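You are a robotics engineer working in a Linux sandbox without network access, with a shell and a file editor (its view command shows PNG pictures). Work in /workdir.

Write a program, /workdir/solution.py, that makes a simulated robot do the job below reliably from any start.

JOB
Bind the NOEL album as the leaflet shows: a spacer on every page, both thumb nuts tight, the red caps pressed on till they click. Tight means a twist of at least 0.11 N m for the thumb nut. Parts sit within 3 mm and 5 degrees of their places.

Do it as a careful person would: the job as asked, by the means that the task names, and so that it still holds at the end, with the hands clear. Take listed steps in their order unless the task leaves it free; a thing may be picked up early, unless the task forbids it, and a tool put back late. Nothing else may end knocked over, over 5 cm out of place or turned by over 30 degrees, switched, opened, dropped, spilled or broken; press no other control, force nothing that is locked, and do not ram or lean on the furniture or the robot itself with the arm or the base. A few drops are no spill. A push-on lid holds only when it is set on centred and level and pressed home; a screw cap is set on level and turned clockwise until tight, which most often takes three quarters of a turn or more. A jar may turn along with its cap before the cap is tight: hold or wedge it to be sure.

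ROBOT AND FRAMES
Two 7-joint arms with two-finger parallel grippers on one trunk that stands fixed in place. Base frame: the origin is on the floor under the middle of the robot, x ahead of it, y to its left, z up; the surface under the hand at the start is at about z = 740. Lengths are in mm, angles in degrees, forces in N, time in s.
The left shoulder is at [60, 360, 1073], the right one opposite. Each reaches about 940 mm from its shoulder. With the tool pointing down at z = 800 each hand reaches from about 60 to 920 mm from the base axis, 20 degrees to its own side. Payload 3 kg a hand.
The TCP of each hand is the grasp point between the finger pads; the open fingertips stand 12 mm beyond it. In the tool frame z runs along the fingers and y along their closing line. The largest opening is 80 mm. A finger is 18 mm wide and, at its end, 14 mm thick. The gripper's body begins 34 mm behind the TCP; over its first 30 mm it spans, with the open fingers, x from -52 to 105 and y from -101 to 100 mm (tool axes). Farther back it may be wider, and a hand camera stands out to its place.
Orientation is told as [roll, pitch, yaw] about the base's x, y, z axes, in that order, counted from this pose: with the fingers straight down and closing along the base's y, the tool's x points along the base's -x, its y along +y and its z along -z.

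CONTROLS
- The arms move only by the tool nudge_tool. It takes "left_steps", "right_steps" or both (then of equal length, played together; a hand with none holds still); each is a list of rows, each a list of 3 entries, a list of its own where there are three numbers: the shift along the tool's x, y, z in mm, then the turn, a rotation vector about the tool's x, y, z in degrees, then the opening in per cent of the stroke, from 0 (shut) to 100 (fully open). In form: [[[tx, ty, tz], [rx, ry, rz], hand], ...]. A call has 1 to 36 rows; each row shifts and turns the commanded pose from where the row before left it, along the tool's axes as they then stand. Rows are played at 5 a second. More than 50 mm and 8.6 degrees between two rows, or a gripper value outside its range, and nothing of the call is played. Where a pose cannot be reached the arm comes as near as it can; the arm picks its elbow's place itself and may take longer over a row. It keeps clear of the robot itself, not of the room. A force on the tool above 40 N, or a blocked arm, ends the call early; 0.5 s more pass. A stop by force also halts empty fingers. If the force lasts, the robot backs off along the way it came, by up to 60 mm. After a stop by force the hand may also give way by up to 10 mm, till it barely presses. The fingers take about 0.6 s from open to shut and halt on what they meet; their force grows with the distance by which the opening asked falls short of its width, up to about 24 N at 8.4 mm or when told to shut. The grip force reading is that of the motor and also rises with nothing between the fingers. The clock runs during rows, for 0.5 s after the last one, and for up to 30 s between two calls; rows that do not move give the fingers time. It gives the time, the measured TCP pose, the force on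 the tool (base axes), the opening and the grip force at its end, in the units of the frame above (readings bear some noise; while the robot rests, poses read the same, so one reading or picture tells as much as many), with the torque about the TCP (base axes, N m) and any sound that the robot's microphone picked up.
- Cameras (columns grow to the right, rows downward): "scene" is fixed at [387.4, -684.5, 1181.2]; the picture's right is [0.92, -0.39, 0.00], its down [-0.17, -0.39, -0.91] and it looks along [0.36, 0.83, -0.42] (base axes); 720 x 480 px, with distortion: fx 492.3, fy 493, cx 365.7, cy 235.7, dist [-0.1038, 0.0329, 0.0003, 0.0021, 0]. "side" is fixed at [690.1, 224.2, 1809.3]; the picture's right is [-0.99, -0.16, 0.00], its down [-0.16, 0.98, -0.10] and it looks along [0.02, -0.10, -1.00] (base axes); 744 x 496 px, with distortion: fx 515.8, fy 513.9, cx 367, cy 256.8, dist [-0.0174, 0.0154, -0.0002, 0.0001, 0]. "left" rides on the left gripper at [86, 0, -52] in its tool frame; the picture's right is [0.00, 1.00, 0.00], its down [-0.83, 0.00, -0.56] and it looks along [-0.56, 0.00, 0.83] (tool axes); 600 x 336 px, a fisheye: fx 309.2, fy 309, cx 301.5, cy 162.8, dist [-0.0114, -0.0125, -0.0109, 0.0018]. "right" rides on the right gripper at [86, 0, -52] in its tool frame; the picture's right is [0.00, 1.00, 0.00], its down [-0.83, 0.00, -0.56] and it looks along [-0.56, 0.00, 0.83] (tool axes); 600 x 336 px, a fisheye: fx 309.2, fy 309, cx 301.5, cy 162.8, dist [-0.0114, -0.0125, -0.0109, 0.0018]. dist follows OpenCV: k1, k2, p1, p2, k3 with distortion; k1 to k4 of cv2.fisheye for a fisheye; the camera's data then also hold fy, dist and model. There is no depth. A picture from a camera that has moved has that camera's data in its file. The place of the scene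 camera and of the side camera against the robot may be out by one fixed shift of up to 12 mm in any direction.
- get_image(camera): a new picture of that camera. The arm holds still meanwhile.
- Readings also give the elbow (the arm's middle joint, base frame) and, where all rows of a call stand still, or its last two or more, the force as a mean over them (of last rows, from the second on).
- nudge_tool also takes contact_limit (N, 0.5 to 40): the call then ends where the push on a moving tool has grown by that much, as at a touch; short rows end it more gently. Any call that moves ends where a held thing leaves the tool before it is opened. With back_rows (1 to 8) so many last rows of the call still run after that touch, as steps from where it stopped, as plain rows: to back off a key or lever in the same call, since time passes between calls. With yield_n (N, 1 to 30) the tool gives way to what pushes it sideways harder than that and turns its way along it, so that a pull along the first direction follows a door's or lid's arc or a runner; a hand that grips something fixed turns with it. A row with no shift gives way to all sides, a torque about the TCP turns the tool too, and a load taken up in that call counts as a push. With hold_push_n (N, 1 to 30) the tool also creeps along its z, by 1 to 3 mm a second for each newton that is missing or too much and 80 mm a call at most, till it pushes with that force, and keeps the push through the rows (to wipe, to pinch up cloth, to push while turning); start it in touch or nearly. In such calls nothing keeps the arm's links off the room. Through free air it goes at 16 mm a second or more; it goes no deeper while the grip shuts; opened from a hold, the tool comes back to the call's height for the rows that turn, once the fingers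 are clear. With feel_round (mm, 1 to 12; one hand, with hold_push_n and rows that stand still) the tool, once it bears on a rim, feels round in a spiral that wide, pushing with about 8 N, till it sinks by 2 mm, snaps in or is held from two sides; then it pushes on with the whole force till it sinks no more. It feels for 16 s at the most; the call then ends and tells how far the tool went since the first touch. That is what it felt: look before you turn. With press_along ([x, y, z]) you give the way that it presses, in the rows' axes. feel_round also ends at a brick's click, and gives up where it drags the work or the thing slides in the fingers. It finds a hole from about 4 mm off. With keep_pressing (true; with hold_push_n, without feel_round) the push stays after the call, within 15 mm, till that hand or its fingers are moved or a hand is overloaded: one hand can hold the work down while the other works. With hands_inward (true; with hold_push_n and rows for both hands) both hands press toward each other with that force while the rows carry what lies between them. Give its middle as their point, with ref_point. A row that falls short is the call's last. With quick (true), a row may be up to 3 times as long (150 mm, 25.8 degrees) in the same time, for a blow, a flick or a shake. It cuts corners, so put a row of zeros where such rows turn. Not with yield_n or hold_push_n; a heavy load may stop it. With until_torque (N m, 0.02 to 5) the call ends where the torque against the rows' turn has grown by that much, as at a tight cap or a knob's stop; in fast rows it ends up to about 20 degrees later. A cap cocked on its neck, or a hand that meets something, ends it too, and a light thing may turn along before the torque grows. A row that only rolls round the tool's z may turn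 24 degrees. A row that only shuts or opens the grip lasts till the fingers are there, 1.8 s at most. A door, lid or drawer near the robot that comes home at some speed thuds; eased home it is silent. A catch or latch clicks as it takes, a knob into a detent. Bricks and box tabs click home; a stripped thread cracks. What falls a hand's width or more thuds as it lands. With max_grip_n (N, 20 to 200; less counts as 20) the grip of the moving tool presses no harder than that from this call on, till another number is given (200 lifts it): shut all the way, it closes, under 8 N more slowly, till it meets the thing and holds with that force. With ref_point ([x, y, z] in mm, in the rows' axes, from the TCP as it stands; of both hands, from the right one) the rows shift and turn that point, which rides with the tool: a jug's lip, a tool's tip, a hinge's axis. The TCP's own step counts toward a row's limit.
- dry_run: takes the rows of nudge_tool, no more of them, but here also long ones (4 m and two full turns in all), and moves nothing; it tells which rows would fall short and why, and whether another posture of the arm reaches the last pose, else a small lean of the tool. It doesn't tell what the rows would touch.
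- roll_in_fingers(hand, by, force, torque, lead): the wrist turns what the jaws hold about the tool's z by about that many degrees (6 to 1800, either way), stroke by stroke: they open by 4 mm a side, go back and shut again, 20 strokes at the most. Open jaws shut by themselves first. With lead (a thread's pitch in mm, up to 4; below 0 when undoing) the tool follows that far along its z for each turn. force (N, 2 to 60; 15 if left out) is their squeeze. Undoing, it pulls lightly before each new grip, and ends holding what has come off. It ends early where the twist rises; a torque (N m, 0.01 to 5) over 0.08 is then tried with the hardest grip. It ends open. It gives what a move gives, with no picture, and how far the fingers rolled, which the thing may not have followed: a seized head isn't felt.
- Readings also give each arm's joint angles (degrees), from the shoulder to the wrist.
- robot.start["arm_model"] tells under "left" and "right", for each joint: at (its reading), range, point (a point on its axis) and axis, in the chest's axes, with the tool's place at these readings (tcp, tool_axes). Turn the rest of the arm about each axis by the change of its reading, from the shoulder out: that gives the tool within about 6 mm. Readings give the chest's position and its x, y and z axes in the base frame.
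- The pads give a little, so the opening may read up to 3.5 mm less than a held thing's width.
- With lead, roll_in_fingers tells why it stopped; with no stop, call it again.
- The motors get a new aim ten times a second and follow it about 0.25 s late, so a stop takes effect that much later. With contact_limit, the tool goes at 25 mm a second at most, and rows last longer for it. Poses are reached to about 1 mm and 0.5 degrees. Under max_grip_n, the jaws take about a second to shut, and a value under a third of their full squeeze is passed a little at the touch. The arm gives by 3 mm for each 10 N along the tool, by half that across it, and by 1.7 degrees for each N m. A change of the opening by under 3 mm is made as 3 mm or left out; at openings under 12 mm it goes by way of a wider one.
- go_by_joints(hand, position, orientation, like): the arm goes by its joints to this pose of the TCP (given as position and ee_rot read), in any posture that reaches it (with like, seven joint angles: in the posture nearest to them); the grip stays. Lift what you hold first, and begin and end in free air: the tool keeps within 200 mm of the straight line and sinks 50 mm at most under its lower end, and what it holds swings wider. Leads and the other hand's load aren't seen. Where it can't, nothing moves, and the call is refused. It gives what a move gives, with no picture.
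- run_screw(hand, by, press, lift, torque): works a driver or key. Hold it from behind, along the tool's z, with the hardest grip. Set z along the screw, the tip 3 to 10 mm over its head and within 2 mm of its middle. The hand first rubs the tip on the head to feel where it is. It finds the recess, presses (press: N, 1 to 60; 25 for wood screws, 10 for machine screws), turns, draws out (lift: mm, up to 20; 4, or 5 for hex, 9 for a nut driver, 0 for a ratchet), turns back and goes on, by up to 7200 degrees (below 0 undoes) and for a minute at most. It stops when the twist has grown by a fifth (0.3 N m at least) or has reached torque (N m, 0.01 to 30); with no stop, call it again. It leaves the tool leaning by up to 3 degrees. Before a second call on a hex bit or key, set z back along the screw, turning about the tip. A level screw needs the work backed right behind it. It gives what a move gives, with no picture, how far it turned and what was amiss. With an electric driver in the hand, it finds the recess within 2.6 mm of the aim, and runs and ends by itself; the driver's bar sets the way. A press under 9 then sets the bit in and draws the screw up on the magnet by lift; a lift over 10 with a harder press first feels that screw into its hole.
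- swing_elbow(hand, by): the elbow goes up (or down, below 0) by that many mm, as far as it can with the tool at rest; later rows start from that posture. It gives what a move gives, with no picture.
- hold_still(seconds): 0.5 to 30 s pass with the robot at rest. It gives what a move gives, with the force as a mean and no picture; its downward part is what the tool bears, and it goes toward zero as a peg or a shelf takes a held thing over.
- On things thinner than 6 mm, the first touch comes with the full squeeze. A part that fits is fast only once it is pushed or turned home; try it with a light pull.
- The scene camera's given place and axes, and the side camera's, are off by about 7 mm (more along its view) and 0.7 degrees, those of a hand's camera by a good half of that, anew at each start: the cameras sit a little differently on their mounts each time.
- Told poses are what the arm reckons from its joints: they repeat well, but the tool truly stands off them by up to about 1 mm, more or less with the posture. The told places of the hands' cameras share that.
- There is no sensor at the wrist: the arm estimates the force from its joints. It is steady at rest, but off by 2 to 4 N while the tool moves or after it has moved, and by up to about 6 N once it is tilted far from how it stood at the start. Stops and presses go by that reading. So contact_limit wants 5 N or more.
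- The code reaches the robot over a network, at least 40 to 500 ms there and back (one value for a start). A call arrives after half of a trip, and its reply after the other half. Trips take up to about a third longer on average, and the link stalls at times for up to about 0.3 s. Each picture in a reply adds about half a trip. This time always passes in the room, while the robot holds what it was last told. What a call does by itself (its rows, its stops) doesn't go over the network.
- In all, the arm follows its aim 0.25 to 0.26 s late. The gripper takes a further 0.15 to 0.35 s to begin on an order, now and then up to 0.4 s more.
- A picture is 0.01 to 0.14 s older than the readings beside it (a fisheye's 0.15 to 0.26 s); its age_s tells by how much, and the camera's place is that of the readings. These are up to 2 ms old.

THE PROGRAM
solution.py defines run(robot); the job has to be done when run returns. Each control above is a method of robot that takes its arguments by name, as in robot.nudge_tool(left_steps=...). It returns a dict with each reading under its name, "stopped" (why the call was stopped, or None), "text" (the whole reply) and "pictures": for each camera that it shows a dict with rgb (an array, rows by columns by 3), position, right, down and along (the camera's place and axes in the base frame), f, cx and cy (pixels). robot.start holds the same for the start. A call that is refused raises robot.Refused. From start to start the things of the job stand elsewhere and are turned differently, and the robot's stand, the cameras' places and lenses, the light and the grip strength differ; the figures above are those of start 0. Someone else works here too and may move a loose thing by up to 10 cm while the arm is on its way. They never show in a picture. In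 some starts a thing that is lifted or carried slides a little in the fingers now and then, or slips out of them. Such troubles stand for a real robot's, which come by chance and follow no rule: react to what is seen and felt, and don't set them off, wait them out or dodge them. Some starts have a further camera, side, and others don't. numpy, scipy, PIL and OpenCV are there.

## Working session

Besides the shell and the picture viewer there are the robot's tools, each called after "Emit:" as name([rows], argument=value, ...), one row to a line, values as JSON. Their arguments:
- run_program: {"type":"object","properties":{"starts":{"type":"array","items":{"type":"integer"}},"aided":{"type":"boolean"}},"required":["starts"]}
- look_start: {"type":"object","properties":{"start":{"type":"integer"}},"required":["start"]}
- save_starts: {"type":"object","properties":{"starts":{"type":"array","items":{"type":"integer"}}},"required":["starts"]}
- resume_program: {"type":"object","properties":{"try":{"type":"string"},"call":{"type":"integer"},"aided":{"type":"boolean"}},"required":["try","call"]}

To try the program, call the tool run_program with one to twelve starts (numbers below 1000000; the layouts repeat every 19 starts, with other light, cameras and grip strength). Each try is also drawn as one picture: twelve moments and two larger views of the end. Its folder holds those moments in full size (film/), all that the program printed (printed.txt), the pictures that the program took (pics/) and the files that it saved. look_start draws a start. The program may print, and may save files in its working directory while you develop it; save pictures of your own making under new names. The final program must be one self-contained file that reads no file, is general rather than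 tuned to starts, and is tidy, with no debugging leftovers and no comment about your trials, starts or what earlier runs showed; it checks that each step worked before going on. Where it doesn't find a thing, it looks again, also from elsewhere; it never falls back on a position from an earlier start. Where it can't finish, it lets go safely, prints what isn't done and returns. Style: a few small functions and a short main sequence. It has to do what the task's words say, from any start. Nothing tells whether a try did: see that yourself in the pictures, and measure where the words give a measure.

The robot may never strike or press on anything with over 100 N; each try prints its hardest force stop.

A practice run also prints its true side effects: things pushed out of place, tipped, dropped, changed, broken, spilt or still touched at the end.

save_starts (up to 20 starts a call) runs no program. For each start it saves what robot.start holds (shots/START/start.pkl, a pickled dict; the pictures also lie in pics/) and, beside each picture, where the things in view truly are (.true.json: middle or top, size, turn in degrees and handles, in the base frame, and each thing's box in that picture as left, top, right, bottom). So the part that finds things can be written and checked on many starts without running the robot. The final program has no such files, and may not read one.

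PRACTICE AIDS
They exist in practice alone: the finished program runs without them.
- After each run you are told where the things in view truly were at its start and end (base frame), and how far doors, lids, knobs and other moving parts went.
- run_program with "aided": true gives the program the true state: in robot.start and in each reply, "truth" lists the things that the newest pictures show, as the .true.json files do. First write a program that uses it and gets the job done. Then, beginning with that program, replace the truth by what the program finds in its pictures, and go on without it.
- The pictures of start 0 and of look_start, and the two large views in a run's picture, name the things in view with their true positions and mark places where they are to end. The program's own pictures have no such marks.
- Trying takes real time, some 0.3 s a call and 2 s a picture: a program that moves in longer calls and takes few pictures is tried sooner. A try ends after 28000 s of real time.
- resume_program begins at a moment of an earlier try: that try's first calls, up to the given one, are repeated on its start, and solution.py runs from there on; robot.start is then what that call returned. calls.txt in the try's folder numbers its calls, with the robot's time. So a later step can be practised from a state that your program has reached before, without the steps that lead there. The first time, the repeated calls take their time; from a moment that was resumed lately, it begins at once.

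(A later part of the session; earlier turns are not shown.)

View /workdir/v/a.png

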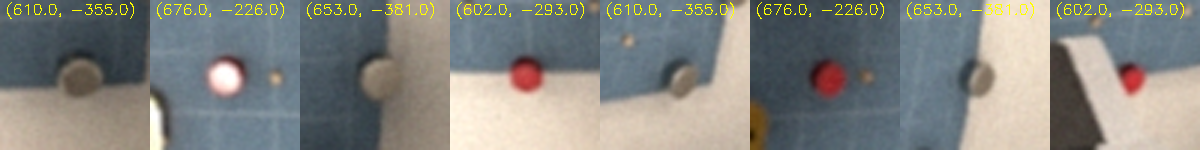

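```bash
cd /workdir && ls && wc -l src/* && cat build.sh && cat src/a_geom.py src/b_vision.py
```

```text
build.sh
dv.py
ed.py
lib.py
pics
runs
sheet.py
shots
solution.py
src
src_bak_013
start0
states.py
t1.py
t10.py
t11.py
t12.py
t13.py
t14.py
t2.py
t3.py
t4.py
t5.py
t6.py
t7.py
t8.py
t9.py
tools_dump.py
v
vis0.py
   289 src/a_geom.py
   229 src/b_vision.py
    36 src/base0.py
   240 src/c_hand.py
   178 src/d_bench.py
    69 src/d_measure.py
    11 src/e1.py
    43 src/e2.py
    23 src/e3.py
     8 src/e4.py
    75 src/e5.py
    29 src/e6.py
   134 src/e_plan.py
   442 src/f_job.py
    24 src/x1.py
    83 src/x2.py
    15 src/x3.py
     1 src/y_states.py
   121 src/z_dev.py
  2050 total
#!/bin/bash
# build.sh [dev|final] [extra files]
cd /workdir; m=$1; shift
if [ "$m" = final ]; then cat src/[a-h]_*.py > solution.py; else cat src/[a-h]_*.py src/z_dev.py "$@" > solution.py; fi
python3 -c "exec(compile(open('solution.py').read(),'solution.py','exec'))" && wc -l solution.py
"""Bind the NOEL album. Lengths are in mm, angles in degrees, poses are 4x4 matrices."""
import contextlib
import copy
import functools
import itertools
from dataclasses import dataclass

import cv2
import numpy as np
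from scipy import ndimage, optimize
from scipy.spatial.transform import Rotation

inv, norm = np.linalg.inv, np.linalg.norm


class Trouble(Exception):
    """A step did not go as planned."""


# ------------------------------------------------------------------ poses

def shift(x=0.0, y=0.0, z=0.0):
    pose = np.eye(4)
    pose[:3, 3] = x, y, z
    return pose


def spin(x=0.0, y=0.0, z=0.0):
    pose = np.eye(4)
    pose[:3, :3] = Rotation.from_rotvec([x, y, z], degrees=True).as_matrix()
    return pose


def step(six):
    return shift(*six[:3]) @ spin(*six[3:])


def six_of(pose):
    return np.r_[pose[:3, 3], Rotation.from_matrix(pose[:3, :3]).as_rotvec(degrees=True)]


def frame(point, yaw=0.0):
    return shift(*point) @ spin(z=yaw)


def carry(pose, points):
    return np.asarray(points, float) @ pose[:3, :3].T + pose[:3, 3]


def about(point, turn):
    """The motion that applies a turn about a fixed point."""
    return shift(*point) @ turn @ shift(*-np.asarray(point))


def lean_and_yaw(pose):
    """Split an orientation into spin(*lean) @ spin(z=yaw), with a level lean vector."""
    axis = np.cross([0, 0, 1], pose[:3, 2])
    lean = axis / (norm(axis) + 1e-12) * tilt_of(pose)
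    level = spin(*-lean) @ pose
    return lean, np.degrees(np.arctan2(level[1, 0], level[0, 0]))


def tilt_of(pose):
    return np.degrees(np.arccos(np.clip(pose[2, 2], -1, 1)))


def yaw_of(pose):
    return np.degrees(np.arctan2(pose[1, 0], pose[0, 0]))


def levelled(pose):
    return frame(pose[:3, 3], yaw_of(pose))


def wrap(angle):
    return (angle + 180) % 360 - 180


DOWN = spin(y=180)  # turns a frame with z up into a tool frame that points down


# ------------------------------------------------------------------ the kit

BOARD_TOP, TABLE_TOP = 746.0, 740.0  # each hand shifts its heights so that these hold
BOARD_SIZE, GRID = (840, 300), 25.4
REST = 7.0            # height of the rests on which the flat parts are laid out
PITCH = 21.0          # half the distance between two holes, posts or brads
POST, BRAD = 36.0, 7.0  # their heights
STUD, LEAD = 6.0, 0.8   # how far the posts stand out of the front cover; the lead of their thread
BRADS = (32.0, 74.0)  # how far the brads stand from the front cover's holes
PEGS = ((355, -117), (305, -117), (330, -74), (280, -74))  # on the board, from its middle
BLUE, WHITE, DARK = (88, 120, 145), (240, 238, 228), (25, 28, 30)


@dataclass(eq=False)
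class Flat:
    """A flat part. Its origin is on its top face between the holes; x runs to the free end."""
    name: str
    ends: tuple
    half: float
    thick: float
    colour: tuple
    corner: float = 4.0
    holes: tuple = ((0, -PITCH), (0, PITCH))
    photo: tuple = None
    raised: tuple = ()
    pattern: np.ndarray = None
    pose: np.ndarray = None
    fallen: bool = False

    @property
    def middle(self):
        return sum(self.ends) / 2

    @property
    def centre(self):
        return carry(self.pose, [self.middle, 0, 0])

    @property
    def width(self):
        return 2 * self.half

    @property
    def extent(self):
        return self.ends, (-self.half, self.half), (-self.thick, 0)

    def boxes(self):
        """Boxes that cover the part, each as x from, x to, y from, y to and top."""
        return [(*self.ends, -self.half, self.half, 0), *self.raised]


@dataclass(eq=False)
class Knob:
    """A nut or a cap. Its origin is at its mouth; z runs to the closed end."""
    name: str
    radius: float
    height: float
    pose: np.ndarray = None
    fallen: bool = False

    @property
    def centre(self):
        return carry(self.pose, [0, 0, self.height / 2])

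    @property
    def width(self):
        return 2 * self.radius

    @property
    def extent(self):
        return (-self.radius, self.radius), (-self.radius, self.radius), (0, self.height)

    @property
    def upright(self):
        return tilt_of(self.pose) < 20

    def posed(self, point, yaw, tilt, clear=0.0):
        """Its pose over a point of the floor, with the closed end tilted toward yaw."""
        rise = self.height / 2 * abs(np.cos(np.radians(tilt))) + self.radius * np.sin(np.radians(tilt))
        return frame(point, yaw) @ shift(z=rise + clear) @ spin(y=tilt) @ shift(z=-self.height / 2)


def page(letter, length, colour):
    photo = (18, length - 46)
    return Flat(f"page {letter}", (-12, length - 12), 30, 3, colour, photo=photo, raised=[(*photo, -22, 22, 3)])


def make_kit():
    jig = [(4, 34, -41, 41, 1.2), (174, 204, -41, 41, 1.2), (-23, 231, -13, 13, 1.2)]
    posts = [(-3, 3, y - 3, y + 3, POST) for y in (-PITCH, PITCH)]
    back = Flat("back cover", (-12, 220), 30, 2, (175, 70, 75), corner=0.1, holes=(), raised=jig + posts)
    pages = [page("L", 228, (65, 135, 80)), page("E", 196, (215, 135, 135)),
             page("O", 164, (115, 165, 210)), page("N", 132, (215, 175, 80))]
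    spacers = [Flat("spacer", (-12, 12), 30, 4, (220, 190, 140)) for _ in pages]
    cover = Flat("front cover", (-12, 88), 30, 3, (220, 212, 208), raised=[(x - 3, x + 3, -3, 3, BRAD) for x in BRADS])
    label = Flat("label", (-29, 29), 14, 2, (215, 185, 100), corner=9,
                 holes=((-PITCH, 0), (PITCH, 0)))
    return back, pages, spacers, cover, label


def ring(centre, radius, z, count):
    """Points and tangents of a level circle."""
    a = (np.arange(count) + 0.5) * 2 * np.pi / count
    return np.c_[centre[0] + radius * np.cos(a), centre[1] + radius * np.sin(a), np.full(count, z),
                 -np.sin(a), np.cos(a), np.zeros(count)]


def line(a, b, spacing=2.0):
    a, b = np.array(a, float), np.array(b, float)
    count = max(1, int(norm(b - a) / spacing))
    points = a + np.outer((np.arange(count) + 0.5) / count, b - a)
    return np.c_[points, np.tile((b - a) / norm(b - a), (count, 1))]


def outline(ends, half, corner, z):
    """Points and tangents of a rounded rectangle, anticlockwise."""
    (x0, x1), y, r = ends, half, corner
    pieces = [line((x0 + r, -y, z), (x1 - r, -y, z)), line((x1, r - y, z), (x1, y - r, z)),
              line((x1 - r, y, z), (x0 + r, y, z)), line((x0, y - r, z), (x0, r - y, z))]
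    count = int(r * 0.8)
    if count:
        for k, centre in enumerate([(x1 - r, y - r), (x0 + r, y - r), (x0 + r, r - y), (x1 - r, r - y)]):
            pieces.append(ring(centre, r, z, 4 * count)[k * count:(k + 1) * count])
    return np.vstack(pieces)


def facing(edges, eye):
    """Those edge points of an anticlockwise outline whose wall the eye sees."""
    outward = np.c_[edges[:, 4], -edges[:, 3]]
    return edges[(outward * (eye[:2] - edges[:, :2])).sum(1) > 0]


def flanks(centre, radius, z0, z1, eye, spacing=1.0):
    """The two lines along which an upright cylinder stands out against its background."""
    to_eye = eye[:2] - centre
    a = np.arctan2(to_eye[1], to_eye[0])
    b = np.arccos(min(1.0, radius / norm(to_eye)))
    feet = [centre + radius * np.array([np.cos(c), np.sin(c)]) for c in (a - b, a + b)]
    return np.vstack([line((*foot, z0), (*foot, z1), spacing) for foot in feet])


def flat_edges(part, eye):
    """The edges of a flat part as seen from eye (in its frame), as rows of point and tangent."""
    pieces = [outline(part.ends, part.half, part.corner, 0),
              facing(outline(part.ends, part.half, part.corner, -part.thick), eye)]
    pieces += [ring(hole, 2.9, 0, 24) for hole in part.holes]
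    if part.photo:
        pieces += [outline(part.photo, 22, 0.1, 3), facing(outline(part.photo, 22, 0.1, 0), eye)]
    if part.name == "label":
        pieces += [outline((-13.5, 13.5), 10.5, 1.5, 0)]
    if part.name == "back cover":
        pieces += [post_edges(eye, 2)]
    if part.name == "front cover":
        pieces += [piece for x in BRADS for piece in (flanks(np.array([x, 0]), 2.2, 0.5, BRAD - 1, eye), ring((x, 0), 1.6, BRAD, 12))]
    return np.vstack(pieces)


def post_edges(eye, bottom):
    pieces = []
    for post in np.array([[0, -PITCH], [0, PITCH]]):
        tip = ring(post, 1.6, POST, 12)
        pieces += [flanks(post, 2.5, bottom, POST - 1.5, eye), facing(tip, 2 * np.r_[post, 0] - eye)]
    return np.vstack(pieces)


def knob_edges(knob, eye):
    r, h, axis, bevel = knob.radius, knob.height, np.zeros(2), 0.14 * knob.radius
    pieces = [flanks(axis, r, 1, h - bevel, eye), facing(ring(axis, r, h - bevel, 40), eye)]
    if eye[2] > h:
        pieces += [ring(axis, r - bevel, h, 48)]
    if eye[2] < 0:
        pieces += [ring(axis, r - 0.3, 0, 48), ring(axis, 2.7, 0, 16)]
    else:
        pieces += [facing(ring(axis, r, 0.3, 24), eye)]
    return np.vstack(pieces)


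def edges_of(part):
    return lambda eye: (knob_edges if isinstance(part, Knob) else flat_edges)(part, eye)


def sketch(part, res, rim):
    """A rough picture of a flat part on the board, from above; rows run along its x."""
    fine = 4
    size = np.ceil(np.array([part.ends[1] - part.ends[0] + 2 * rim, 2 * (part.half + rim)]) / res).astype(int)
    x, y = [(np.arange(n * fine) - (n * fine - 1) / 2) * res / fine for n in size]
    x, y = np.meshgrid(x + part.middle, y, indexing="ij")

    def box(x0, x1, y0, y1):
        return (x > x0) & (x < x1) & (y > y0) & (y < y1)

    picture = np.full(x.shape + (3,), BLUE, np.float32) * 0.85
    picture[box(*part.ends, -part.half, part.half)] = part.colour
    if part.photo:
        x0, x1 = part.photo
        picture[box(x0, x1, -22, 22)] = WHITE
        picture[box(x0 + 1.5, x1 - 1.5, -20.5, 20.5)] = 150, 120, 70
        picture[box(x0 + 1.5, x1 - 1.5, -20.5, -9)] = 85, 70, 60
        picture[box(x1 + 5, x1 + 30, -20, 20)] = (np.array(part.colour) + WHITE) / 2
    if part.name == "label":
        picture[box(-13.5, 13.5, -10.5, 10.5)] = WHITE
        picture[np.hypot(x, y) < 7.5] = 220, 150, 150
    if part.name == "back cover":
        x, y = np.abs(x - part.middle), np.abs(y)
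        picture[box(71, 101, 30.5, 40.5) | box(116.5, 126.5, -1, 13.5)] = 225, 180, 115
    for hole in part.holes:
        picture[np.hypot(x - hole[0], y - hole[1]) < 3] = DARK
    return cv2.resize(picture, tuple(size[::-1]), interpolation=cv2.INTER_AREA)


# ------------------------------------------------------------------ seeing

class View:
    """A picture of a hand camera, with the poses of that camera and of its tool."""

    def __init__(self, picture, camera, tool, width):
        self.lens = picture
        self.rgb = picture["rgb"].astype(np.float32)
        self.camera, self.tool, self.gradients = camera, tool, {}
        rows, columns = self.rgb.shape[:2]
        self.clear = np.zeros((rows, columns), np.uint8)
        cv2.circle(self.clear, (columns // 2, rows // 2), int(1.02 * picture["f"]), 1, -1)
        self.clear[:2] = self.clear[-2:] = self.clear[:, :2] = self.clear[:, -2:] = 0
        for side in (-1, 1):
            for xs, ys, zs in (((-10, 10), (-0.5, 15.5), (-9, 13)), ((-13, 13), (7, 29), (-45, -8))):
                self.hide(tool, xs, side * np.add(ys, width / 2), zs)

    def hide(self, pose, xs, ys, zs):
        """Leave out what a box covers."""
        points = list(itertools.product(np.linspace(*xs, 8), np.linspace(*ys, 4), zs))
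        cv2.fillConvexPoly(self.clear, cv2.convexHull(self.project(carry(pose, points)).astype(np.int32)), 0)

    def bend(self, angle):
        return angle * (1 + sum(k * angle ** (2 * i + 2) for i, k in enumerate(self.lens["dist"])))

    def project(self, points, camera=None):
        q = carry(inv(self.camera if camera is None else camera), points)
        r = np.hypot(q[..., 0], q[..., 1]) + 1e-9
        scale = self.bend(np.minimum(np.arctan2(r, q[..., 2]), 1.3)) / r
        return np.stack([self.lens["f"] * scale * q[..., 0] + self.lens["cx"],
                         self.lens["fy"] * scale * q[..., 1] + self.lens["cy"]], -1)

    def onto(self, pixels, height):
        """The points at a height that these pixels show."""
        xy = (np.asarray(pixels, float) - [self.lens["cx"], self.lens["cy"]]) / [self.lens["f"], self.lens["fy"]]
        bent = angle = norm(xy, axis=-1, keepdims=True) + 1e-9
        for _ in range(6):
            angle = angle * bent / self.bend(angle)
        rays = np.concatenate([xy / bent * np.sin(angle), np.cos(angle)], -1) @ self.camera[:3, :3].T
        return self.camera[:3, 3] + rays * (height - self.camera[2, 3]) / rays[..., 2:]

    def sample(self, image, pixels, how=cv2.INTER_LINEAR):
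        pixels = pixels.astype(np.float32)
        return cv2.remap(image, pixels[..., 0], pixels[..., 1], how)

    def sees(self, pixels):
        return self.sample(self.clear, np.atleast_3d(pixels.T).T, cv2.INTER_NEAREST).reshape(pixels.shape[:-1]) > 0

    def plan(self, pose, half, res):
        """The picture laid onto the xy plane of pose: image, where it is valid, and its points."""
        x, y = np.meshgrid(*[np.arange(-int(h / res), int(h / res) + 1) * res for h in half], indexing="ij")
        points = carry(pose, np.stack([x, y, 0 * x], -1))
        pixels = self.project(points)
        spread = res * self.lens["f"] / abs(self.camera[2, 3] - pose[2, 3])
        rgb = cv2.GaussianBlur(self.rgb, (0, 0), 0.35 * spread) if spread > 1.5 else self.rgb
        return self.sample(rgb, pixels), self.sees(pixels), points

    def eye(self, pose):
        return carry(inv(pose), self.camera[:3, 3])

    def contrast(self, blur):
        """Colour gradients along columns and rows, relative to the brightness nearby."""
        if blur not in self.gradients:
            smooth = cv2.GaussianBlur(self.rgb, (0, 0), blur)
            level = cv2.GaussianBlur(self.rgb.mean(2), (0, 0), 5)[..., None] + 25
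            self.gradients[blur] = [np.gradient(smooth, axis=axis) / level for axis in (1, 0)]
        return self.gradients[blur]


def edge_pixels(view, edges, pose):
    """Where edge points lie in the picture, and their normals there."""
    pixels = view.project(carry(pose, edges[:, :3]))
    along = view.project(carry(pose, edges[:, :3] + 0.1 * edges[:, 3:])) - pixels
    along /= norm(along, axis=1, keepdims=True) + 1e-9
    return pixels, along[:, ::-1] * [1, -1]


def edge_strength(view, contrast, pixels, normals):
    """The colour step across the normals, less a part of the step along them."""
    gu, gv = (view.sample(g, pixels) for g in contrast)
    nu, nv = normals[..., :1], normals[..., 1:]
    return np.maximum(norm(gu * nu + gv * nv, axis=-1) - 0.7 * norm(gu * nv - gv * nu, axis=-1), 0)


def search(view, model, pose, reach, count=5):
    """Of the poses within reach (six bounds, in the part's axes), those most backed by edges."""
    edges = model(view.eye(pose))
    pixels, normals = edge_pixels(view, edges, pose)
    near = view.sees(pixels)
    if near.sum() < 12:
        return [pose]
    keep = np.flatnonzero(near)[::1 + near.sum() // 260]
    points, normals, contrast = edges[keep, :3], normals[keep], view.contrast(1.5)
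    grain = 3.0 * norm(view.eye(pose)) / view.lens["f"]
    strides = [grain] * 3 + [np.degrees(grain / np.percentile(norm(points, axis=1), 70))] * 3
    axes = [np.linspace(-r, r, 2 * int(np.ceil(r / s)) + 1) for r, s in zip(reach, strides)]
    shifts, scores = np.array(list(itertools.product(*axes[:3]))), []
    for turn in itertools.product(*axes[3:]):
        pixels = view.project(carry(pose, carry(spin(*turn), points) + shifts[:, None]))
        strength = edge_strength(view, contrast, pixels, normals) * view.sees(pixels)
        scores.append((strength / (strength + 0.03)).mean(1))
    scores = np.array(scores).T.reshape([len(axis) for axis in axes])
    tops = np.argwhere(scores == ndimage.maximum_filter(scores, 3))
    tops = tops[np.argsort(-scores[tuple(tops.T)])[:count]]
    return [pose @ step([axis[i] for axis, i in zip(axes, top)]) for top in tops]


def refine(views, model, pose, doubt):
    """Pull a pose onto the edges nearby. Gives it with the share of the edges that agree."""
    start, offsets = pose, np.arange(-7, 7.1, 0.25)
    contrasts = [view.contrast(0.9) for view in views]
    prior = np.diag(1 / np.square(doubt))
    for blur in (2.5, 1.8, 1.2, 0.8, 0.6):
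        slopes, peaks = [], []
        for view, contrast in zip(views, contrasts):
            edges = model(view.eye(pose))
            edges = edges[view.sees(view.project(carry(pose, edges[:, :3])))]
            if len(edges) < 12:
                return start, 0.0
            pixels, normals = edge_pixels(view, edges, pose)
            moved = [view.project(carry(pose @ step(d), edges[:, :3])) - pixels for d in 0.01 * np.eye(6)]
            slopes.append(np.stack([(m * normals).sum(1) for m in moved], 1) / 0.01)
            s = edge_strength(view, contrast, pixels[:, None] + offsets[:, None] * normals[:, None], normals[:, None])
            s = ndimage.gaussian_filter1d(s, 1.5, axis=1)
            peaks.append((s == ndimage.maximum_filter1d(s, 7, axis=1)) * s ** 2 / (s ** 2 + 0.025 ** 2))
        slopes, peaks, change = np.vstack(slopes), np.vstack(peaks), np.zeros(6)
        for _ in range(8):
            pull = peaks * np.exp(-0.5 * ((offsets - (slopes @ change)[:, None]) / blur) ** 2)
            total = pull.sum(1)
            weight, target = total / (total + 0.25), pull @ offsets / (total + 1e-9)
            change = np.linalg.solve(slopes.T @ (weight[:, None] * slopes) / 4 + prior,
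                                     slopes.T @ (weight * target) / 4 - prior @ six_of(inv(start) @ pose))
        pose = pose @ step(change)
    agree = peaks * np.exp(-0.5 * (offsets - (slopes @ change)[:, None]) ** 2)
    return pose, float(agree.max(1).mean())


def fit(view, model, pose, reach, doubt):
    return max((refine([view], model, guess, doubt) for guess in search(view, model, pose, reach)),
               key=lambda result: result[1])


def blueness(image):
    return np.log((image[..., 2] + 8) / (image[..., 0] + 8))


def crossings(view, pose):
    """Points near pose where two lines of the board's grid cross; pose gives their direction."""
    res = 0.5
    image, valid, points = view.plan(pose, (110, 110), res)
    grey = np.log(image.sum(2) + 10)
    across = -ndimage.gaussian_filter(grey, (1.6, 8), order=(2, 0))
    along = -ndimage.gaussian_filter(grey, (8, 1.6), order=(0, 2))
    bare = ndimage.minimum_filter(valid & (blueness(cv2.blur(image, (5, 5))) > 0.04), 25, mode="constant")
    both = np.minimum(across, along)
    found = []
    for i, j in np.argwhere((both == ndimage.maximum_filter(both, 31)) & (both > 0.003) & bare):
        peak = [(a - c) / (2 * (a - 2 * b + c) - 1e-9) for a, b, c in (across[i - 1:i + 2, j], along[i, j - 1:j + 2])]
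        if max(np.abs(peak)) < 1.5:
            found.append(points[i, j] + pose[:3, :2] @ peak * res)
    return np.array(found).reshape(-1, 3)


def match(view, part, centre, yaws, count):
    """Rough poses of a flat part near centre, best first, with their likeness to its sketch."""
    res = 2.0 if part.photo or not part.holes else 1.5
    template = cv2.GaussianBlur(sketch(part, res, 7 if part.holes else 14), (0, 0), 0.7)
    image, valid, points = view.plan(frame(centre), (290, 290), res)
    image[~valid] = np.median(image[valid], 0) if valid.any() else 0
    size, middle = image.shape[0], (np.array(template.shape[:2]) - 1) / 2
    found = []
    for yaw in yaws:
        turn = cv2.getRotationMatrix2D(((size - 1) / 2,) * 2, -yaw, 1)
        turned = cv2.warpAffine(image, turn, (size, size), borderMode=cv2.BORDER_REPLICATE)
        for flip in (0, 180):
            likeness = cv2.matchTemplate(turned, template[::-1, ::-1].copy() if flip else template, cv2.TM_CCOEFF_NORMED)
            for _ in range(count + 1):
                _, best, _, (j, i) = cv2.minMaxLoc(likeness)
                cv2.circle(likeness, (j, i), int(20 / res), -1, -1)
                x, y = (np.array([i, j]) + middle - (size - 1) / 2) * res
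                found.append((best, frame(centre, yaw) @ shift(x, y) @ spin(z=flip)))
    kept = []
    for likeness, pose in sorted(found, key=lambda f: -f[0]):
        if all(norm(pose[:2, 3] - other[:2, 3]) > 22 for _, other in kept):
            kept.append((likeness, pose))
        if len(kept) == count:
            break
    return [(likeness, pose @ shift(-part.middle)) for likeness, pose in kept]


def tints(view, part, pose, rim=0.0):
    """The fine changes of colour on a flat part's face and a rim round it, at 0.5 mm a cell."""
    half = np.ptp(part.ends) / 2 - 2 + rim, part.half - 2 + rim
    image, valid, _ = view.plan(pose @ shift(part.middle), half, 0.5)
    valid = ndimage.binary_erosion(valid, iterations=3, border_value=1)[..., None].astype(np.float32)
    tint = np.diff(np.log(image + 10), axis=2) * valid
    fine, broad = (ndimage.gaussian_filter(tint, (s, s, 0)) / (ndimage.gaussian_filter(valid, (s, s, 0)) + 1e-6) for s in (1.2, 6))
    return np.tanh((fine - broad) / 0.06) * valid


def trace(view, part, pose, reach, depth=0.0):
    """The pose within reach at which a flat part's pattern best matches the picture, and how well."""
    middle = shift(part.middle)
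    stages = [(reach, [spin(z=turn) for turn in np.arange(-reach, reach + 1, 2) / 2]),
              (2 + depth, [shift(z=z) for z in np.arange(-depth, depth + 0.1, 0.25)]),
              (2, [spin(z=turn) for turn in np.linspace(-0.6, 0.6, 5)])]
    for rim, changes in stages:
        poses = [pose @ middle @ change @ inv(middle) for change in changes]
        scores = np.array([cv2.matchTemplate(tints(view, part, p, rim), part.pattern, cv2.TM_CCOEFF_NORMED) for p in poses])
        best = scores.max((1, 2)).argmax()
        peak = np.maximum(scores[best] - 0.9 * scores.max(), 0) + 1e-12
        pose = poses[best] @ shift(*np.array(ndimage.center_of_mass(peak)) / 2 - rim)
    return pose, scores.max()


def blobs(image, regions):
    """Small things that stand out from plain regions of a plan at 1 mm a cell: strength, cell, is red."""
    colours = np.log(image + 15)
    strange = np.zeros(image.shape[:2])
    for region in filter(np.any, regions):
        nearest = ndimage.distance_transform_edt(~region, return_distances=False, return_indices=True)
        plain = cv2.medianBlur(((colours[tuple(nearest)] - 2.5) * 80).astype(np.uint8), 45) / 80 + 2.506
        odd = cv2.GaussianBlur(colours, (0, 0), 1) - plain
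        strange[region] = np.minimum(np.abs(odd.mean(2)) + 3 * odd.std(2), 0.3)[region]
    strength = cv2.GaussianBlur(strange, (0, 0), 4.5) - cv2.GaussianBlur(strange, (0, 0), 11)
    red = cv2.GaussianBlur(colours[..., 0] - colours[..., 1], (0, 0), 2.5) > 0.4
    tops = (strength == ndimage.maximum_filter(strength, 17)) & (strength > 0.015)
    return zip(strength[tops], map(tuple, np.argwhere(tops)), red[tops])
```

```bash
cd /workdir && cat src/c_hand.py src/d_bench.py
```

```text
# ------------------------------------------------------------------ the hands

ARM, WRIST, OFFSET = 719.4, 207.0, 88.0  # shoulder to wrist; wrist to TCP along and across the tool
FINGER = 12.0                            # the fingertips stand this far beyond the TCP
CAMERA = (86.2, 0, -51.6)                # the camera's place on the tool


class Hand:
    """One arm with its gripper and its camera."""

    def __init__(self, robot, name):
        self.robot, self.name = robot, name
        self.side = 1 if name == "left" else -1
        self.shoulder = np.add(robot.start["chest position"], robot.start["arm_model"][name]["point"][0])
        self.mount, self.rise, self.bias = np.eye(4), 0.0, np.zeros(3)
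        self.opening, self.parked, self.clicks = 80.0, False, 0
        self.read(robot.start)

    def read(self, reply):
        self.reply = reply
        pose = shift(*reply[self.name + "_position"])
        pose[:3, :3] = Rotation.from_euler("xyz", reply[self.name + "_ee_rot"], degrees=True).as_matrix()
        self.pose = shift(*self.bias + [0, 0, self.rise]) @ pose @ DOWN
        self.width = reply[self.name + "_width"]
        self.force = np.array(reply[self.name + "_force"])
        self.clicks += any(sound in reply["text"] for sound in ("snap", "click"))
        return reply["stopped"]

    def view(self, picture):
        camera = shift(*picture["position"])
        camera[:3, :3] = Rotation.from_matrix(np.c_[picture["right"], picture["down"], picture["along"]]).as_matrix()
        return View(picture, shift(z=self.rise) @ camera @ self.mount, self.pose, self.width)

    def look(self):
        """Take a picture, and bring the tool's reading into line with the camera's."""
        picture = self.robot.get_image(camera=self.name)["pictures"][self.name]
        miss = np.add(picture["position"], [0, 0, self.rise]) - carry(self.pose, CAMERA)
        self.bias, self.pose = self.bias + miss, shift(*miss) @ self.pose
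        return self.view(picture)

    def heading(self, point):
        """The direction from the shoulder to a point."""
        return np.degrees(np.arctan2(point[1] - self.shoulder[1], point[0] - self.shoulder[0]))

    def twist(self, pose):
        """How far the last joint stands from the middle of its range, which is 164 either way."""
        return wrap(lean_and_yaw(pose @ DOWN)[1] - self.heading(pose[:3, 3]) + 45 * self.side)

    def slack(self, pose):
        """By how much the arm is longer than this pose needs."""
        to_shoulder = self.shoulder + [0, 0, self.rise] - carry(pose, [0, 0, -WRIST])
        along = to_shoulder @ pose[:3, 2]
        return ARM - np.hypot(along, np.sqrt(to_shoulder @ to_shoulder - along ** 2) - OFFSET)

    def can(self, pose, leeway=0.0):
        return self.slack(pose) >= 6 - 2 * leeway and abs(self.twist(pose)) <= 156 + 4 * leeway

    def leaning(self, pose, pivot=None, most=12.0):
        """The pose, leant about the pivot toward the shoulder as far as the arm's length asks."""
        pivot = pose[:3, 3] if pivot is None else pivot
        axis = carry(spin(z=self.heading(pivot)), [0, -1, 0])
        for angle in np.arange(0, most + 0.1, 0.25):
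            leant = about(pivot, spin(*axis * angle)) @ pose
            if self.slack(leant) >= 6:
                break
        return leant

    def path(self, start, goal, pace):
        """Poses on a straight line, turning the way that the wrist allows."""
        (lean0, yaw0), (lean1, _) = lean_and_yaw(start @ DOWN), lean_and_yaw(goal @ DOWN)
        turn = (self.twist(goal) + self.heading(goal[:3, 3])) - (self.twist(start) + self.heading(start[:3, 3]))
        way = goal[:3, 3] - start[:3, 3]
        count = int(np.ceil(max(norm(way) / pace, np.hypot(turn, norm(lean1 - lean0)) / 7.5, 1e-6)))
        shares = np.arange(1, count + 1) / count
        if count > 2:
            shares = np.r_[0.4 / count, shares[:-1], 1 - 0.4 / count, 1]
        return [shift(*start[:3, 3] + s * way) @ spin(*lean0 + s * (lean1 - lean0)) @ spin(z=yaw0 + s * turn) @ DOWN
                for s in shares]

    def play(self, poses, **options):
        """Run through the poses. Gives the reason if that ended early."""
        poses = [self.pose] + list(poses)
        sixes = [six_of(inv(a) @ b).round(3).tolist() for a, b in zip(poses, poses[1:])]
        rows = [[six[:3], six[3:], self.opening / 0.8] for six in sixes]
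        for i in range(0, len(rows), 36):
            if self.read(self.robot.nudge_tool(**{self.name + "_steps": rows[i:i + 36]}, **options)):
                break
        return self.reply["stopped"]

    def move(self, *goals, pace=40.0, rest=0):
        poses = [self.pose]
        for goal in goals:
            poses += self.path(poses[-1], goal, pace)
        if self.play(poses[1:] + poses[-1:] * rest):
            raise Trouble(self.reply["stopped"])
        if norm(self.pose[:3, 3] - poses[-1][:3, 3]) > 8:
            raise Trouble(f"the {self.name} hand fell short of its goal")

    def feel(self, goal, limit=8.0, pace=4.0, rest=2):
        """Move slowly toward the goal. Tells whether something was touched on the way."""
        poses = self.path(self.pose, goal, pace)
        return bool(self.play(poses + poses[-1:] * rest, contact_limit=limit))

    def lift(self, height, pace=12.0):
        self.move(shift(z=height) @ self.pose, pace=pace, rest=2)

    def travel(self, goal, height):
        """Go to the goal by way of a height, and come to rest there."""
        way = [shift(z=height - pose[2, 3]) @ pose for pose in (self.pose, goal) if pose[2, 3] < height - 1]
        self.move(*way, goal, rest=2)

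    def settle(self, point, target, within=0.4):
        """Shift until a point that rides with the tool stands at the target."""
        for _ in range(4):
            miss = target - carry(self.pose, point)
            if norm(miss[:2]) < within and abs(miss[2]) < 2 * within:
                break
            self.move(shift(*miss) @ self.pose, rest=1)

    def grip(self, opening):
        self.opening = float(np.clip(opening, 0, 80))
        self.play([self.pose])

    def holds(self, part):
        return -4 < self.width - part.width < 2

    def bearing(self, depth):
        """The shift with which the tool bears straight down; under load the arm also gives outward."""
        return shift(*depth * carry(spin(z=self.heading(self.pose[:3, 3])), [-0.5, 0, -1]))

    def push(self, force):
        """Press straight down until something clicks or the force is reached, and ease off again."""
        start, clicks, asked = self.pose[:3, 3], self.clicks, np.zeros(3)
        for _ in range(18):
            change = shift(*(start - self.pose[:3, 3]) * [0.5, 0.5, 0]) @ self.bearing(2)
            asked += change[:3, 3]
            if self.play([change @ self.pose] * 3):
                raise Trouble(self.reply["stopped"])
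            if self.clicks > clicks or self.force[2] > force:
                break
        strain = start + asked - self.pose[:3, 3]
        self.play([shift(*-share * strain) @ self.pose for share in (0.25, 0.5, 0.75, 1, 1)])

    def screw(self, axis, angle, torque):
        """Turn clockwise down a thread under a light load. Gives the angle at which the twist rose, if it did.

        From there it goes on a little with all the twist that the fingers can hold."""
        def turn(angle, **options):
            self.play([self.bearing(1.2) @ self.pose] * 3)
            return self.play([axis @ shift(z=-LEAD * a / 360) @ spin(z=-a) @ inv(axis) @ self.pose
                              for a in np.arange(7.5, angle + 1, 7.5)], **options)

        before, stall = self.twist(self.pose), None
        if turn(angle, until_torque=torque):
            stall = before - self.twist(self.pose)
            turn(min(30, angle - stall))
        self.play([self.bearing(-1.2) @ self.pose])
        return stall

    def park(self):
        if not self.parked:
            self.travel(frame((560, 420 * self.side, 900), -30 * self.side) @ DOWN, 850)
        self.parked = True


@functools.cache
def underside(width, opening):
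    """Points of the hand that face the table, for the fingers' sweep from an opening to a width."""
    def patch(xs, ys, z, spacing):
        return list(itertools.product(*[np.linspace(*r, int(np.ptp(r) / spacing) + 2) for r in (xs, ys)], [z]))

    points = patch((-9, 9), (width / 2, opening / 2 + 14), FINGER, 3) + patch((-13, 13), (width / 2 + 7, opening / 2 + 29), -8, 5)
    points += patch((-30, 30), (0, 100), -34, 7) + patch((-52, -30), (0, 40), -41, 7)
    points += patch((30, 93), (0, 30), -45, 7) + patch((110, 110), (0, 30), -69, 7)
    return np.vstack([points, np.multiply(points, [1, -1, 1])])


def find_board(views):
    """The middle of the blue board, turned along its length."""
    votes = 0
    for view in views:
        image, valid, points = view.plan(frame((750, 0, BOARD_TOP)), (400, 800), 4)
        blue = blueness(cv2.blur(image, (3, 3)))
        limit = np.mean(np.percentile(blue[valid], [50, 95]))
        votes = votes + valid * np.where(blue > limit, 1.0, -0.6) / (norm(points - view.camera[:3, 3], axis=2) / 400) ** 2
    best = []
    for yaw in range(-135, -44, 3):
        shape = cv2.boxPoints(((120, 120), (BOARD_SIZE[1] / 4, BOARD_SIZE[0] / 4), -yaw))
        kernel = cv2.fillConvexPoly(np.zeros((241, 241), np.float32), shape.astype(np.int32), 1)
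        score = cv2.filter2D(np.clip(votes, -1, 1).astype(np.float32), -1, kernel, borderType=cv2.BORDER_CONSTANT)
        best.append((score.max(), tuple(points.reshape(-1, 3)[score.argmax()]), yaw))
    return frame(*max(best)[1:])


def calibrate(hand, spot):
    """Find the camera's true seat on the hand, and the board's height, from the grid around spot."""
    sightings, lattice, guess = [], spot, np.zeros(12)

    def misses(x):
        return np.concatenate([(view.project(carry(lattice @ step(x[6:]), nodes), view.camera @ step(x[:6])) - pixels).ravel()
                               for view, nodes, pixels in sightings] + [x * [0.1, 0.1, 0.1, 1, 1, 1, 0, 0, 0.02, 3, 3, 0]])

    for turn, pitch in ((0, 0), (45, 25), (90, 0), (135, -10), (170, 25)):
        goal = frame(spot[:3, 3] + [0, 0, 85], hand.heading(spot[:3, 3]) - hand.side * turn) @ spin(y=pitch) @ DOWN
        hand.travel(goal, 830)
        told = hand.look()
        view = View(told.lens, told.camera @ step(guess[:6]), told.tool, hand.width)
        points = crossings(view, lattice @ step(guess[6:]))
        if len(points) < 8:
            continue
        if not sightings:
            lattice = first_lattice(view, points, lattice)
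        pixels = view.project(points)
        local = carry(inv(lattice @ step(guess[6:])), view.onto(pixels, (lattice @ step(guess[6:]))[2, 3]))
        phase = np.angle(np.exp(2j * np.pi * local / GRID).mean(0)) * GRID / (2 * np.pi)
        sightings.append((told, np.round((local - phase) / GRID) * GRID * [1, 1, 0], pixels))
        result = optimize.least_squares(misses, guess, loss="cauchy", f_scale=0.7)
        guess = result.x
    if len(sightings) < 4 or np.median(np.abs(result.fun)) > 0.6:
        raise Trouble(f"the {hand.name} camera could not be calibrated")
    hand.mount = hand.mount @ step(guess[:6])
    hand.rise += BOARD_TOP - (lattice @ step(guess[6:]))[2, 3]
    hand.read(hand.reply)
    return yaw_of(lattice @ step(guess[6:]))


def first_lattice(view, points, rough):
    """The grid's height, direction and one of its crossings, from the steps between crossings."""
    steps = (points[:, None] - points)[..., :2].reshape(-1, 2)
    steps = steps[np.abs(norm(steps, axis=1) / GRID - 1) < 0.22]
    if len(steps) < 8:
        raise Trouble("the board's grid is not in view")
    eye = view.camera[:3, 3]
    points = eye + (points - eye) * GRID / np.median(norm(steps, axis=1))
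    yaw = yaw_of(rough) + np.median(wrap(4 * (np.degrees(np.arctan2(steps[:, 1], steps[:, 0])) - yaw_of(rough)))) / 4
    pose = frame(points.mean(0), yaw)
    phase = np.angle(np.exp(2j * np.pi * carry(inv(pose), points) / GRID).mean(0))
    return pose @ shift(*phase[:2] * GRID / (2 * np.pi))



# ------------------------------------------------------------------ the bench

def box_corners(pose, box, margin):
    x0, x1, y0, y1, top = box
    return carry(pose, [(x0 - margin, y0 - margin, top), (x1 + margin, y0 - margin, top),
                        (x1 + margin, y1 + margin, top), (x0 - margin, y1 + margin, top)])


def covers_of(part, margin):
    """Level polygons that cover a part from above."""
    if isinstance(part, Flat):
        return [box_corners(part.pose, box, margin) for box in part.boxes()]
    radius = part.radius if part.upright else np.hypot(part.radius, part.height / 2)
    top = part.centre[2] + (part.height / 2 if part.upright else part.radius)
    return [ring(part.centre, radius + margin, top, 16)[:, :3]]


def relief(polygons):
    """A function that tells the height of the highest polygon, or of the table, at any points."""
    heights, corner = np.full((900, 2000), TABLE_TOP, np.float32), np.array([300, -1000])
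    for polygon in sorted(polygons, key=lambda p: p[:, 2].max()):
        cells = np.round(16 * (polygon[:, :2] - corner))[:, ::-1].astype(np.int32)
        cv2.fillConvexPoly(heights, cells, polygon[:, 2].max(), shift=4)

    def height(points):
        cells = np.clip(np.round(points[..., :2] - corner).astype(int), 0, np.subtract(heights.shape, 1))
        return heights[cells[..., 0], cells[..., 1]]
    return height


def zone(parts, margin):
    """A function that tells which points lie on or beside any of the parts."""
    height = relief([polygon for part in parts for polygon in covers_of(part, margin)])
    return lambda points: height(points) > TABLE_TOP


class Bench:
    """What is known about the things on the table."""

    def __init__(self, pose):
        self.board = Flat("board", (-420, 420), 150, 6, BLUE, corner=0.1, holes=(), pose=pose)
        self.back, self.pages, self.spacers, self.cover, self.label = make_kit()
        self.flats = [self.back, *self.pages, self.cover, *self.spacers, self.label]
        self.nuts = [Knob("thumb nut", 8.5, 12) for _ in range(2)]
        self.caps = [Knob("cap", 7, 9) for _ in range(2)]
        self.knobs = self.nuts + self.caps
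        self.bound, self.rests, self.row = [self.back], [], []
        self.bumps, self.barren = [], []  # where the fingers met something; where a close look found nothing

    def known(self, without=()):
        return [part for part in self.flats + self.knobs + self.rests if part.pose is not None and part not in without]

    def ground(self, without=(), margin=1.5):
        parts = self.bumps + self.known(without)
        return relief(covers_of(self.board, 2 * margin) + [polygon for part in parts for polygon in covers_of(part, margin)])

    def inside(self, points):
        """How far points lie within the board's edge."""
        return (np.divide(BOARD_SIZE, 2) - np.abs(carry(inv(self.board.pose), points)[..., :2])).min(-1)

    def floor(self, point):
        """The point of the board or the table under a point."""
        return np.r_[point[:2], BOARD_TOP if self.inside(point) > 0 else TABLE_TOP]

    def note_rests(self):
        """The board has pegs, and rests that stay behind when the flat parts are taken."""
        self.rests = [Flat("peg", (-2, 2), 2, 4, BLUE, pose=self.board.pose @ shift(x, y, 4)) for x, y in PEGS]
        for part in self.flats[1:]:
            if part.pose is not None and part.pose[2, 3] > BOARD_TOP + REST:
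                x, y = (6, 13) if part in self.spacers else (0.35 * np.ptp(part.ends), part.half - 8)
                pose = frame((*part.centre[:2], BOARD_TOP + REST), yaw_of(part.pose))
                self.rests.append(Flat("rest", (-x, x), y, REST, BLUE, pose=pose))
                self.row += self.rests[-1:] * (part in self.spacers)

    def note_bump(self, tool, opening):
        """Something stands under one of the fingertips."""
        for side in (-1, 1):
            self.bumps.append(Flat("bump", (-6, 6), 5, 1, DARK, pose=tool @ shift(0, side * (opening / 2 + 7), FINGER)))

    def resting(self, part, pose):
        """The pose that a flat part takes when it falls straight down from a pose."""
        middle = levelled(pose @ shift(part.middle))
        local = np.array(list(itertools.product(np.arange(*part.ends, 2.0) - part.middle, np.arange(1 - part.half, part.half, 2.0))))
        heights = self.ground([part], 0)(carry(middle, np.c_[local, 0 * local[:, 0]]))
        z, along, across = optimize.linprog([1, 0, 0], -np.c_[np.ones(len(local)), local], -heights, bounds=[(0, None)] + [(-0.5, 0.5)] * 2).x
        tilt = spin(*np.degrees(np.arctan([across, -along])))
        return frame((*middle[:2, 3], z), yaw_of(pose)) @ tilt @ shift(-part.middle, 0, part.thick)

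    def fit_flat(self, view, part, rough):
        """Refine a rough pose from above, trying also how the part would lie on what is there."""
        pose, agreed = fit(view, edges_of(part), rough, (4, 4, 0, 0, 0, 3), (4, 4, 3, 0.3, 0.3, 3))
        results = [(levelled(pose), agreed)]
        if self.rests:
            pixel = view.project(carry(rough, [part.middle, 0, 0]))
            for _ in range(2):
                rough = self.resting(part, rough)
                centre = carry(rough, [part.middle, 0, 0])
                rough = shift(*view.onto(pixel, centre[2]) - centre) @ rough
            results.append(fit(view, edges_of(part), rough, (9, 5, 0, 0, 0, 3), (5, 5, 3, 3, 2, 3)))
        return max(results, key=lambda result: result[1])

    def find_flats(self, views, wanted, yaws=range(0, 180, 5)):
        """Give the wanted flat parts their poses from pictures taken from above."""
        found = []
        for part, view in itertools.product({part.name: part for part in wanted}.values(), views):
            count = 2 + sum(part.name == other.name for other in self.flats)
            centre = view.onto([view.lens["cx"], view.lens["cy"]], BOARD_TOP + part.thick + REST * (part is not self.back))
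            for likeness, rough in match(view, part, centre, yaws, count):
                if likeness > 0.35 and self.near(carry(rough, [part.middle, 0, 0])):
                    pose, agreed = self.fit_flat(view, part, rough)
                    found.append((likeness + agreed - norm(view.eye(pose @ shift(part.middle))[:2]) / 1500, part.name, pose))
        for score, name, pose in sorted(found, key=lambda f: -f[0]):
            part = next((part for part in wanted if part.name == name and part.pose is None), None)
            if part and score > 0.85 and not self.taken(part, pose):
                part.pose = pose

    def near(self, point):
        """Whether a point lies on the board or on the table beside it, short of the leaflet."""
        x, y, _ = carry(inv(self.board.pose), point)
        return abs(x) < self.board.ends[1] + 110 and -self.board.half - 45 < y < self.board.half + 12

    def taken(self, part, pose):
        """Whether a known part lies at that pose. One that fell may lie on others."""
        others = self.known(self.knobs + self.rests)
        if part.fallen:
            return any(norm((other.pose - pose)[:2, 3]) < 12 for other in others if part in self.spacers)
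        middle_line = carry(pose, [(x, 0, 0) for x in np.linspace(part.ends[0] + 6, part.ends[1] - 6, 12)])
        return zone(others, 0)(middle_line).mean() > 0.3

    def knob_spots(self, views, without=()):
        """Where unknown nuts and caps may be, likeliest first, as (point, is red)."""
        found, taken = [], zone(self.known(without), 3)
        for view in views:
            centre = view.onto([view.lens["cx"], view.lens["cy"]], BOARD_TOP)
            image, valid, points = view.plan(frame(centre), (260, 300), 1.0)
            free = valid & ~taken(points) & ~taken(view.onto(view.project(points), BOARD_TOP + REST + 3))
            inside = self.inside(points)
            for strength, cell, red in blobs(image, [free & (inside > 3), free & (inside < -3)]):
                point = view.onto(view.project(points[cell]), self.floor(points[cell])[2] + 8)
                if self.near(point):
                    doubt = norm(point[:2] - centre[:2]) / 300 + max(0, -inside[cell] - 32) / 15
                    found.append((strength / (1 + doubt), self.floor(point), red))
        spots = []
        for strength, point, red in sorted(found, key=lambda f: -f[0]):
            if strength > 0.025 and all(norm(point[:2] - other[:2]) > 14 for other, _ in spots):
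                spots.append((point, red))
        return spots

    def find_knobs(self, views, wanted):
        """Give the wanted nuts and caps rough poses from pictures taken from above."""
        for point, red in self.knob_spots(views):
            knob = next((knob for knob in wanted if knob.pose is None and (knob in self.caps) == red), None)
            if knob and all(norm(point[:2] - other[:2]) > 8 for other in self.barren):
                knob.pose = frame(point)

    def move_album(self, motion):
        for part in self.bound:
            part.pose = motion @ part.pose

    def move_board(self, pose):
        """Note that the board has slid, and the loose things on it too."""
        motion = frame((*pose[:2, 3], BOARD_TOP), yaw_of(pose)) @ inv(self.board.pose)
        for part in [part for part in self.known(self.bound) if self.inside(part.centre) > 0] + [self.board]:
            part.pose = motion @ part.pose

    def busy(self, without):
        """A function that tells which points the fingers or a flat part may yet need."""
        loose = [part for part in self.flats if part.pose is not None and part not in self.bound + without]
        beside, lane = zone(loose + [self.back], 34), zone(self.row, 56 if set(loose) & set(self.pages) else 0)
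        return lambda points: beside(points) | lane(points)

    def free_spots(self, part):
        """Points of the board with room for the fingers all round, those in easy reach of both hands first."""
        points = carry(self.board.pose, [(x, y, 0) for x in range(-390, 391, 15) for y in range(-120, 121, 15)])
        points = points[~zone(self.known([part]), 26)(points) & ~self.busy([part])(points)]
        return sorted(points, key=lambda point: point[0] + 0.7 * abs(point[1]))
```

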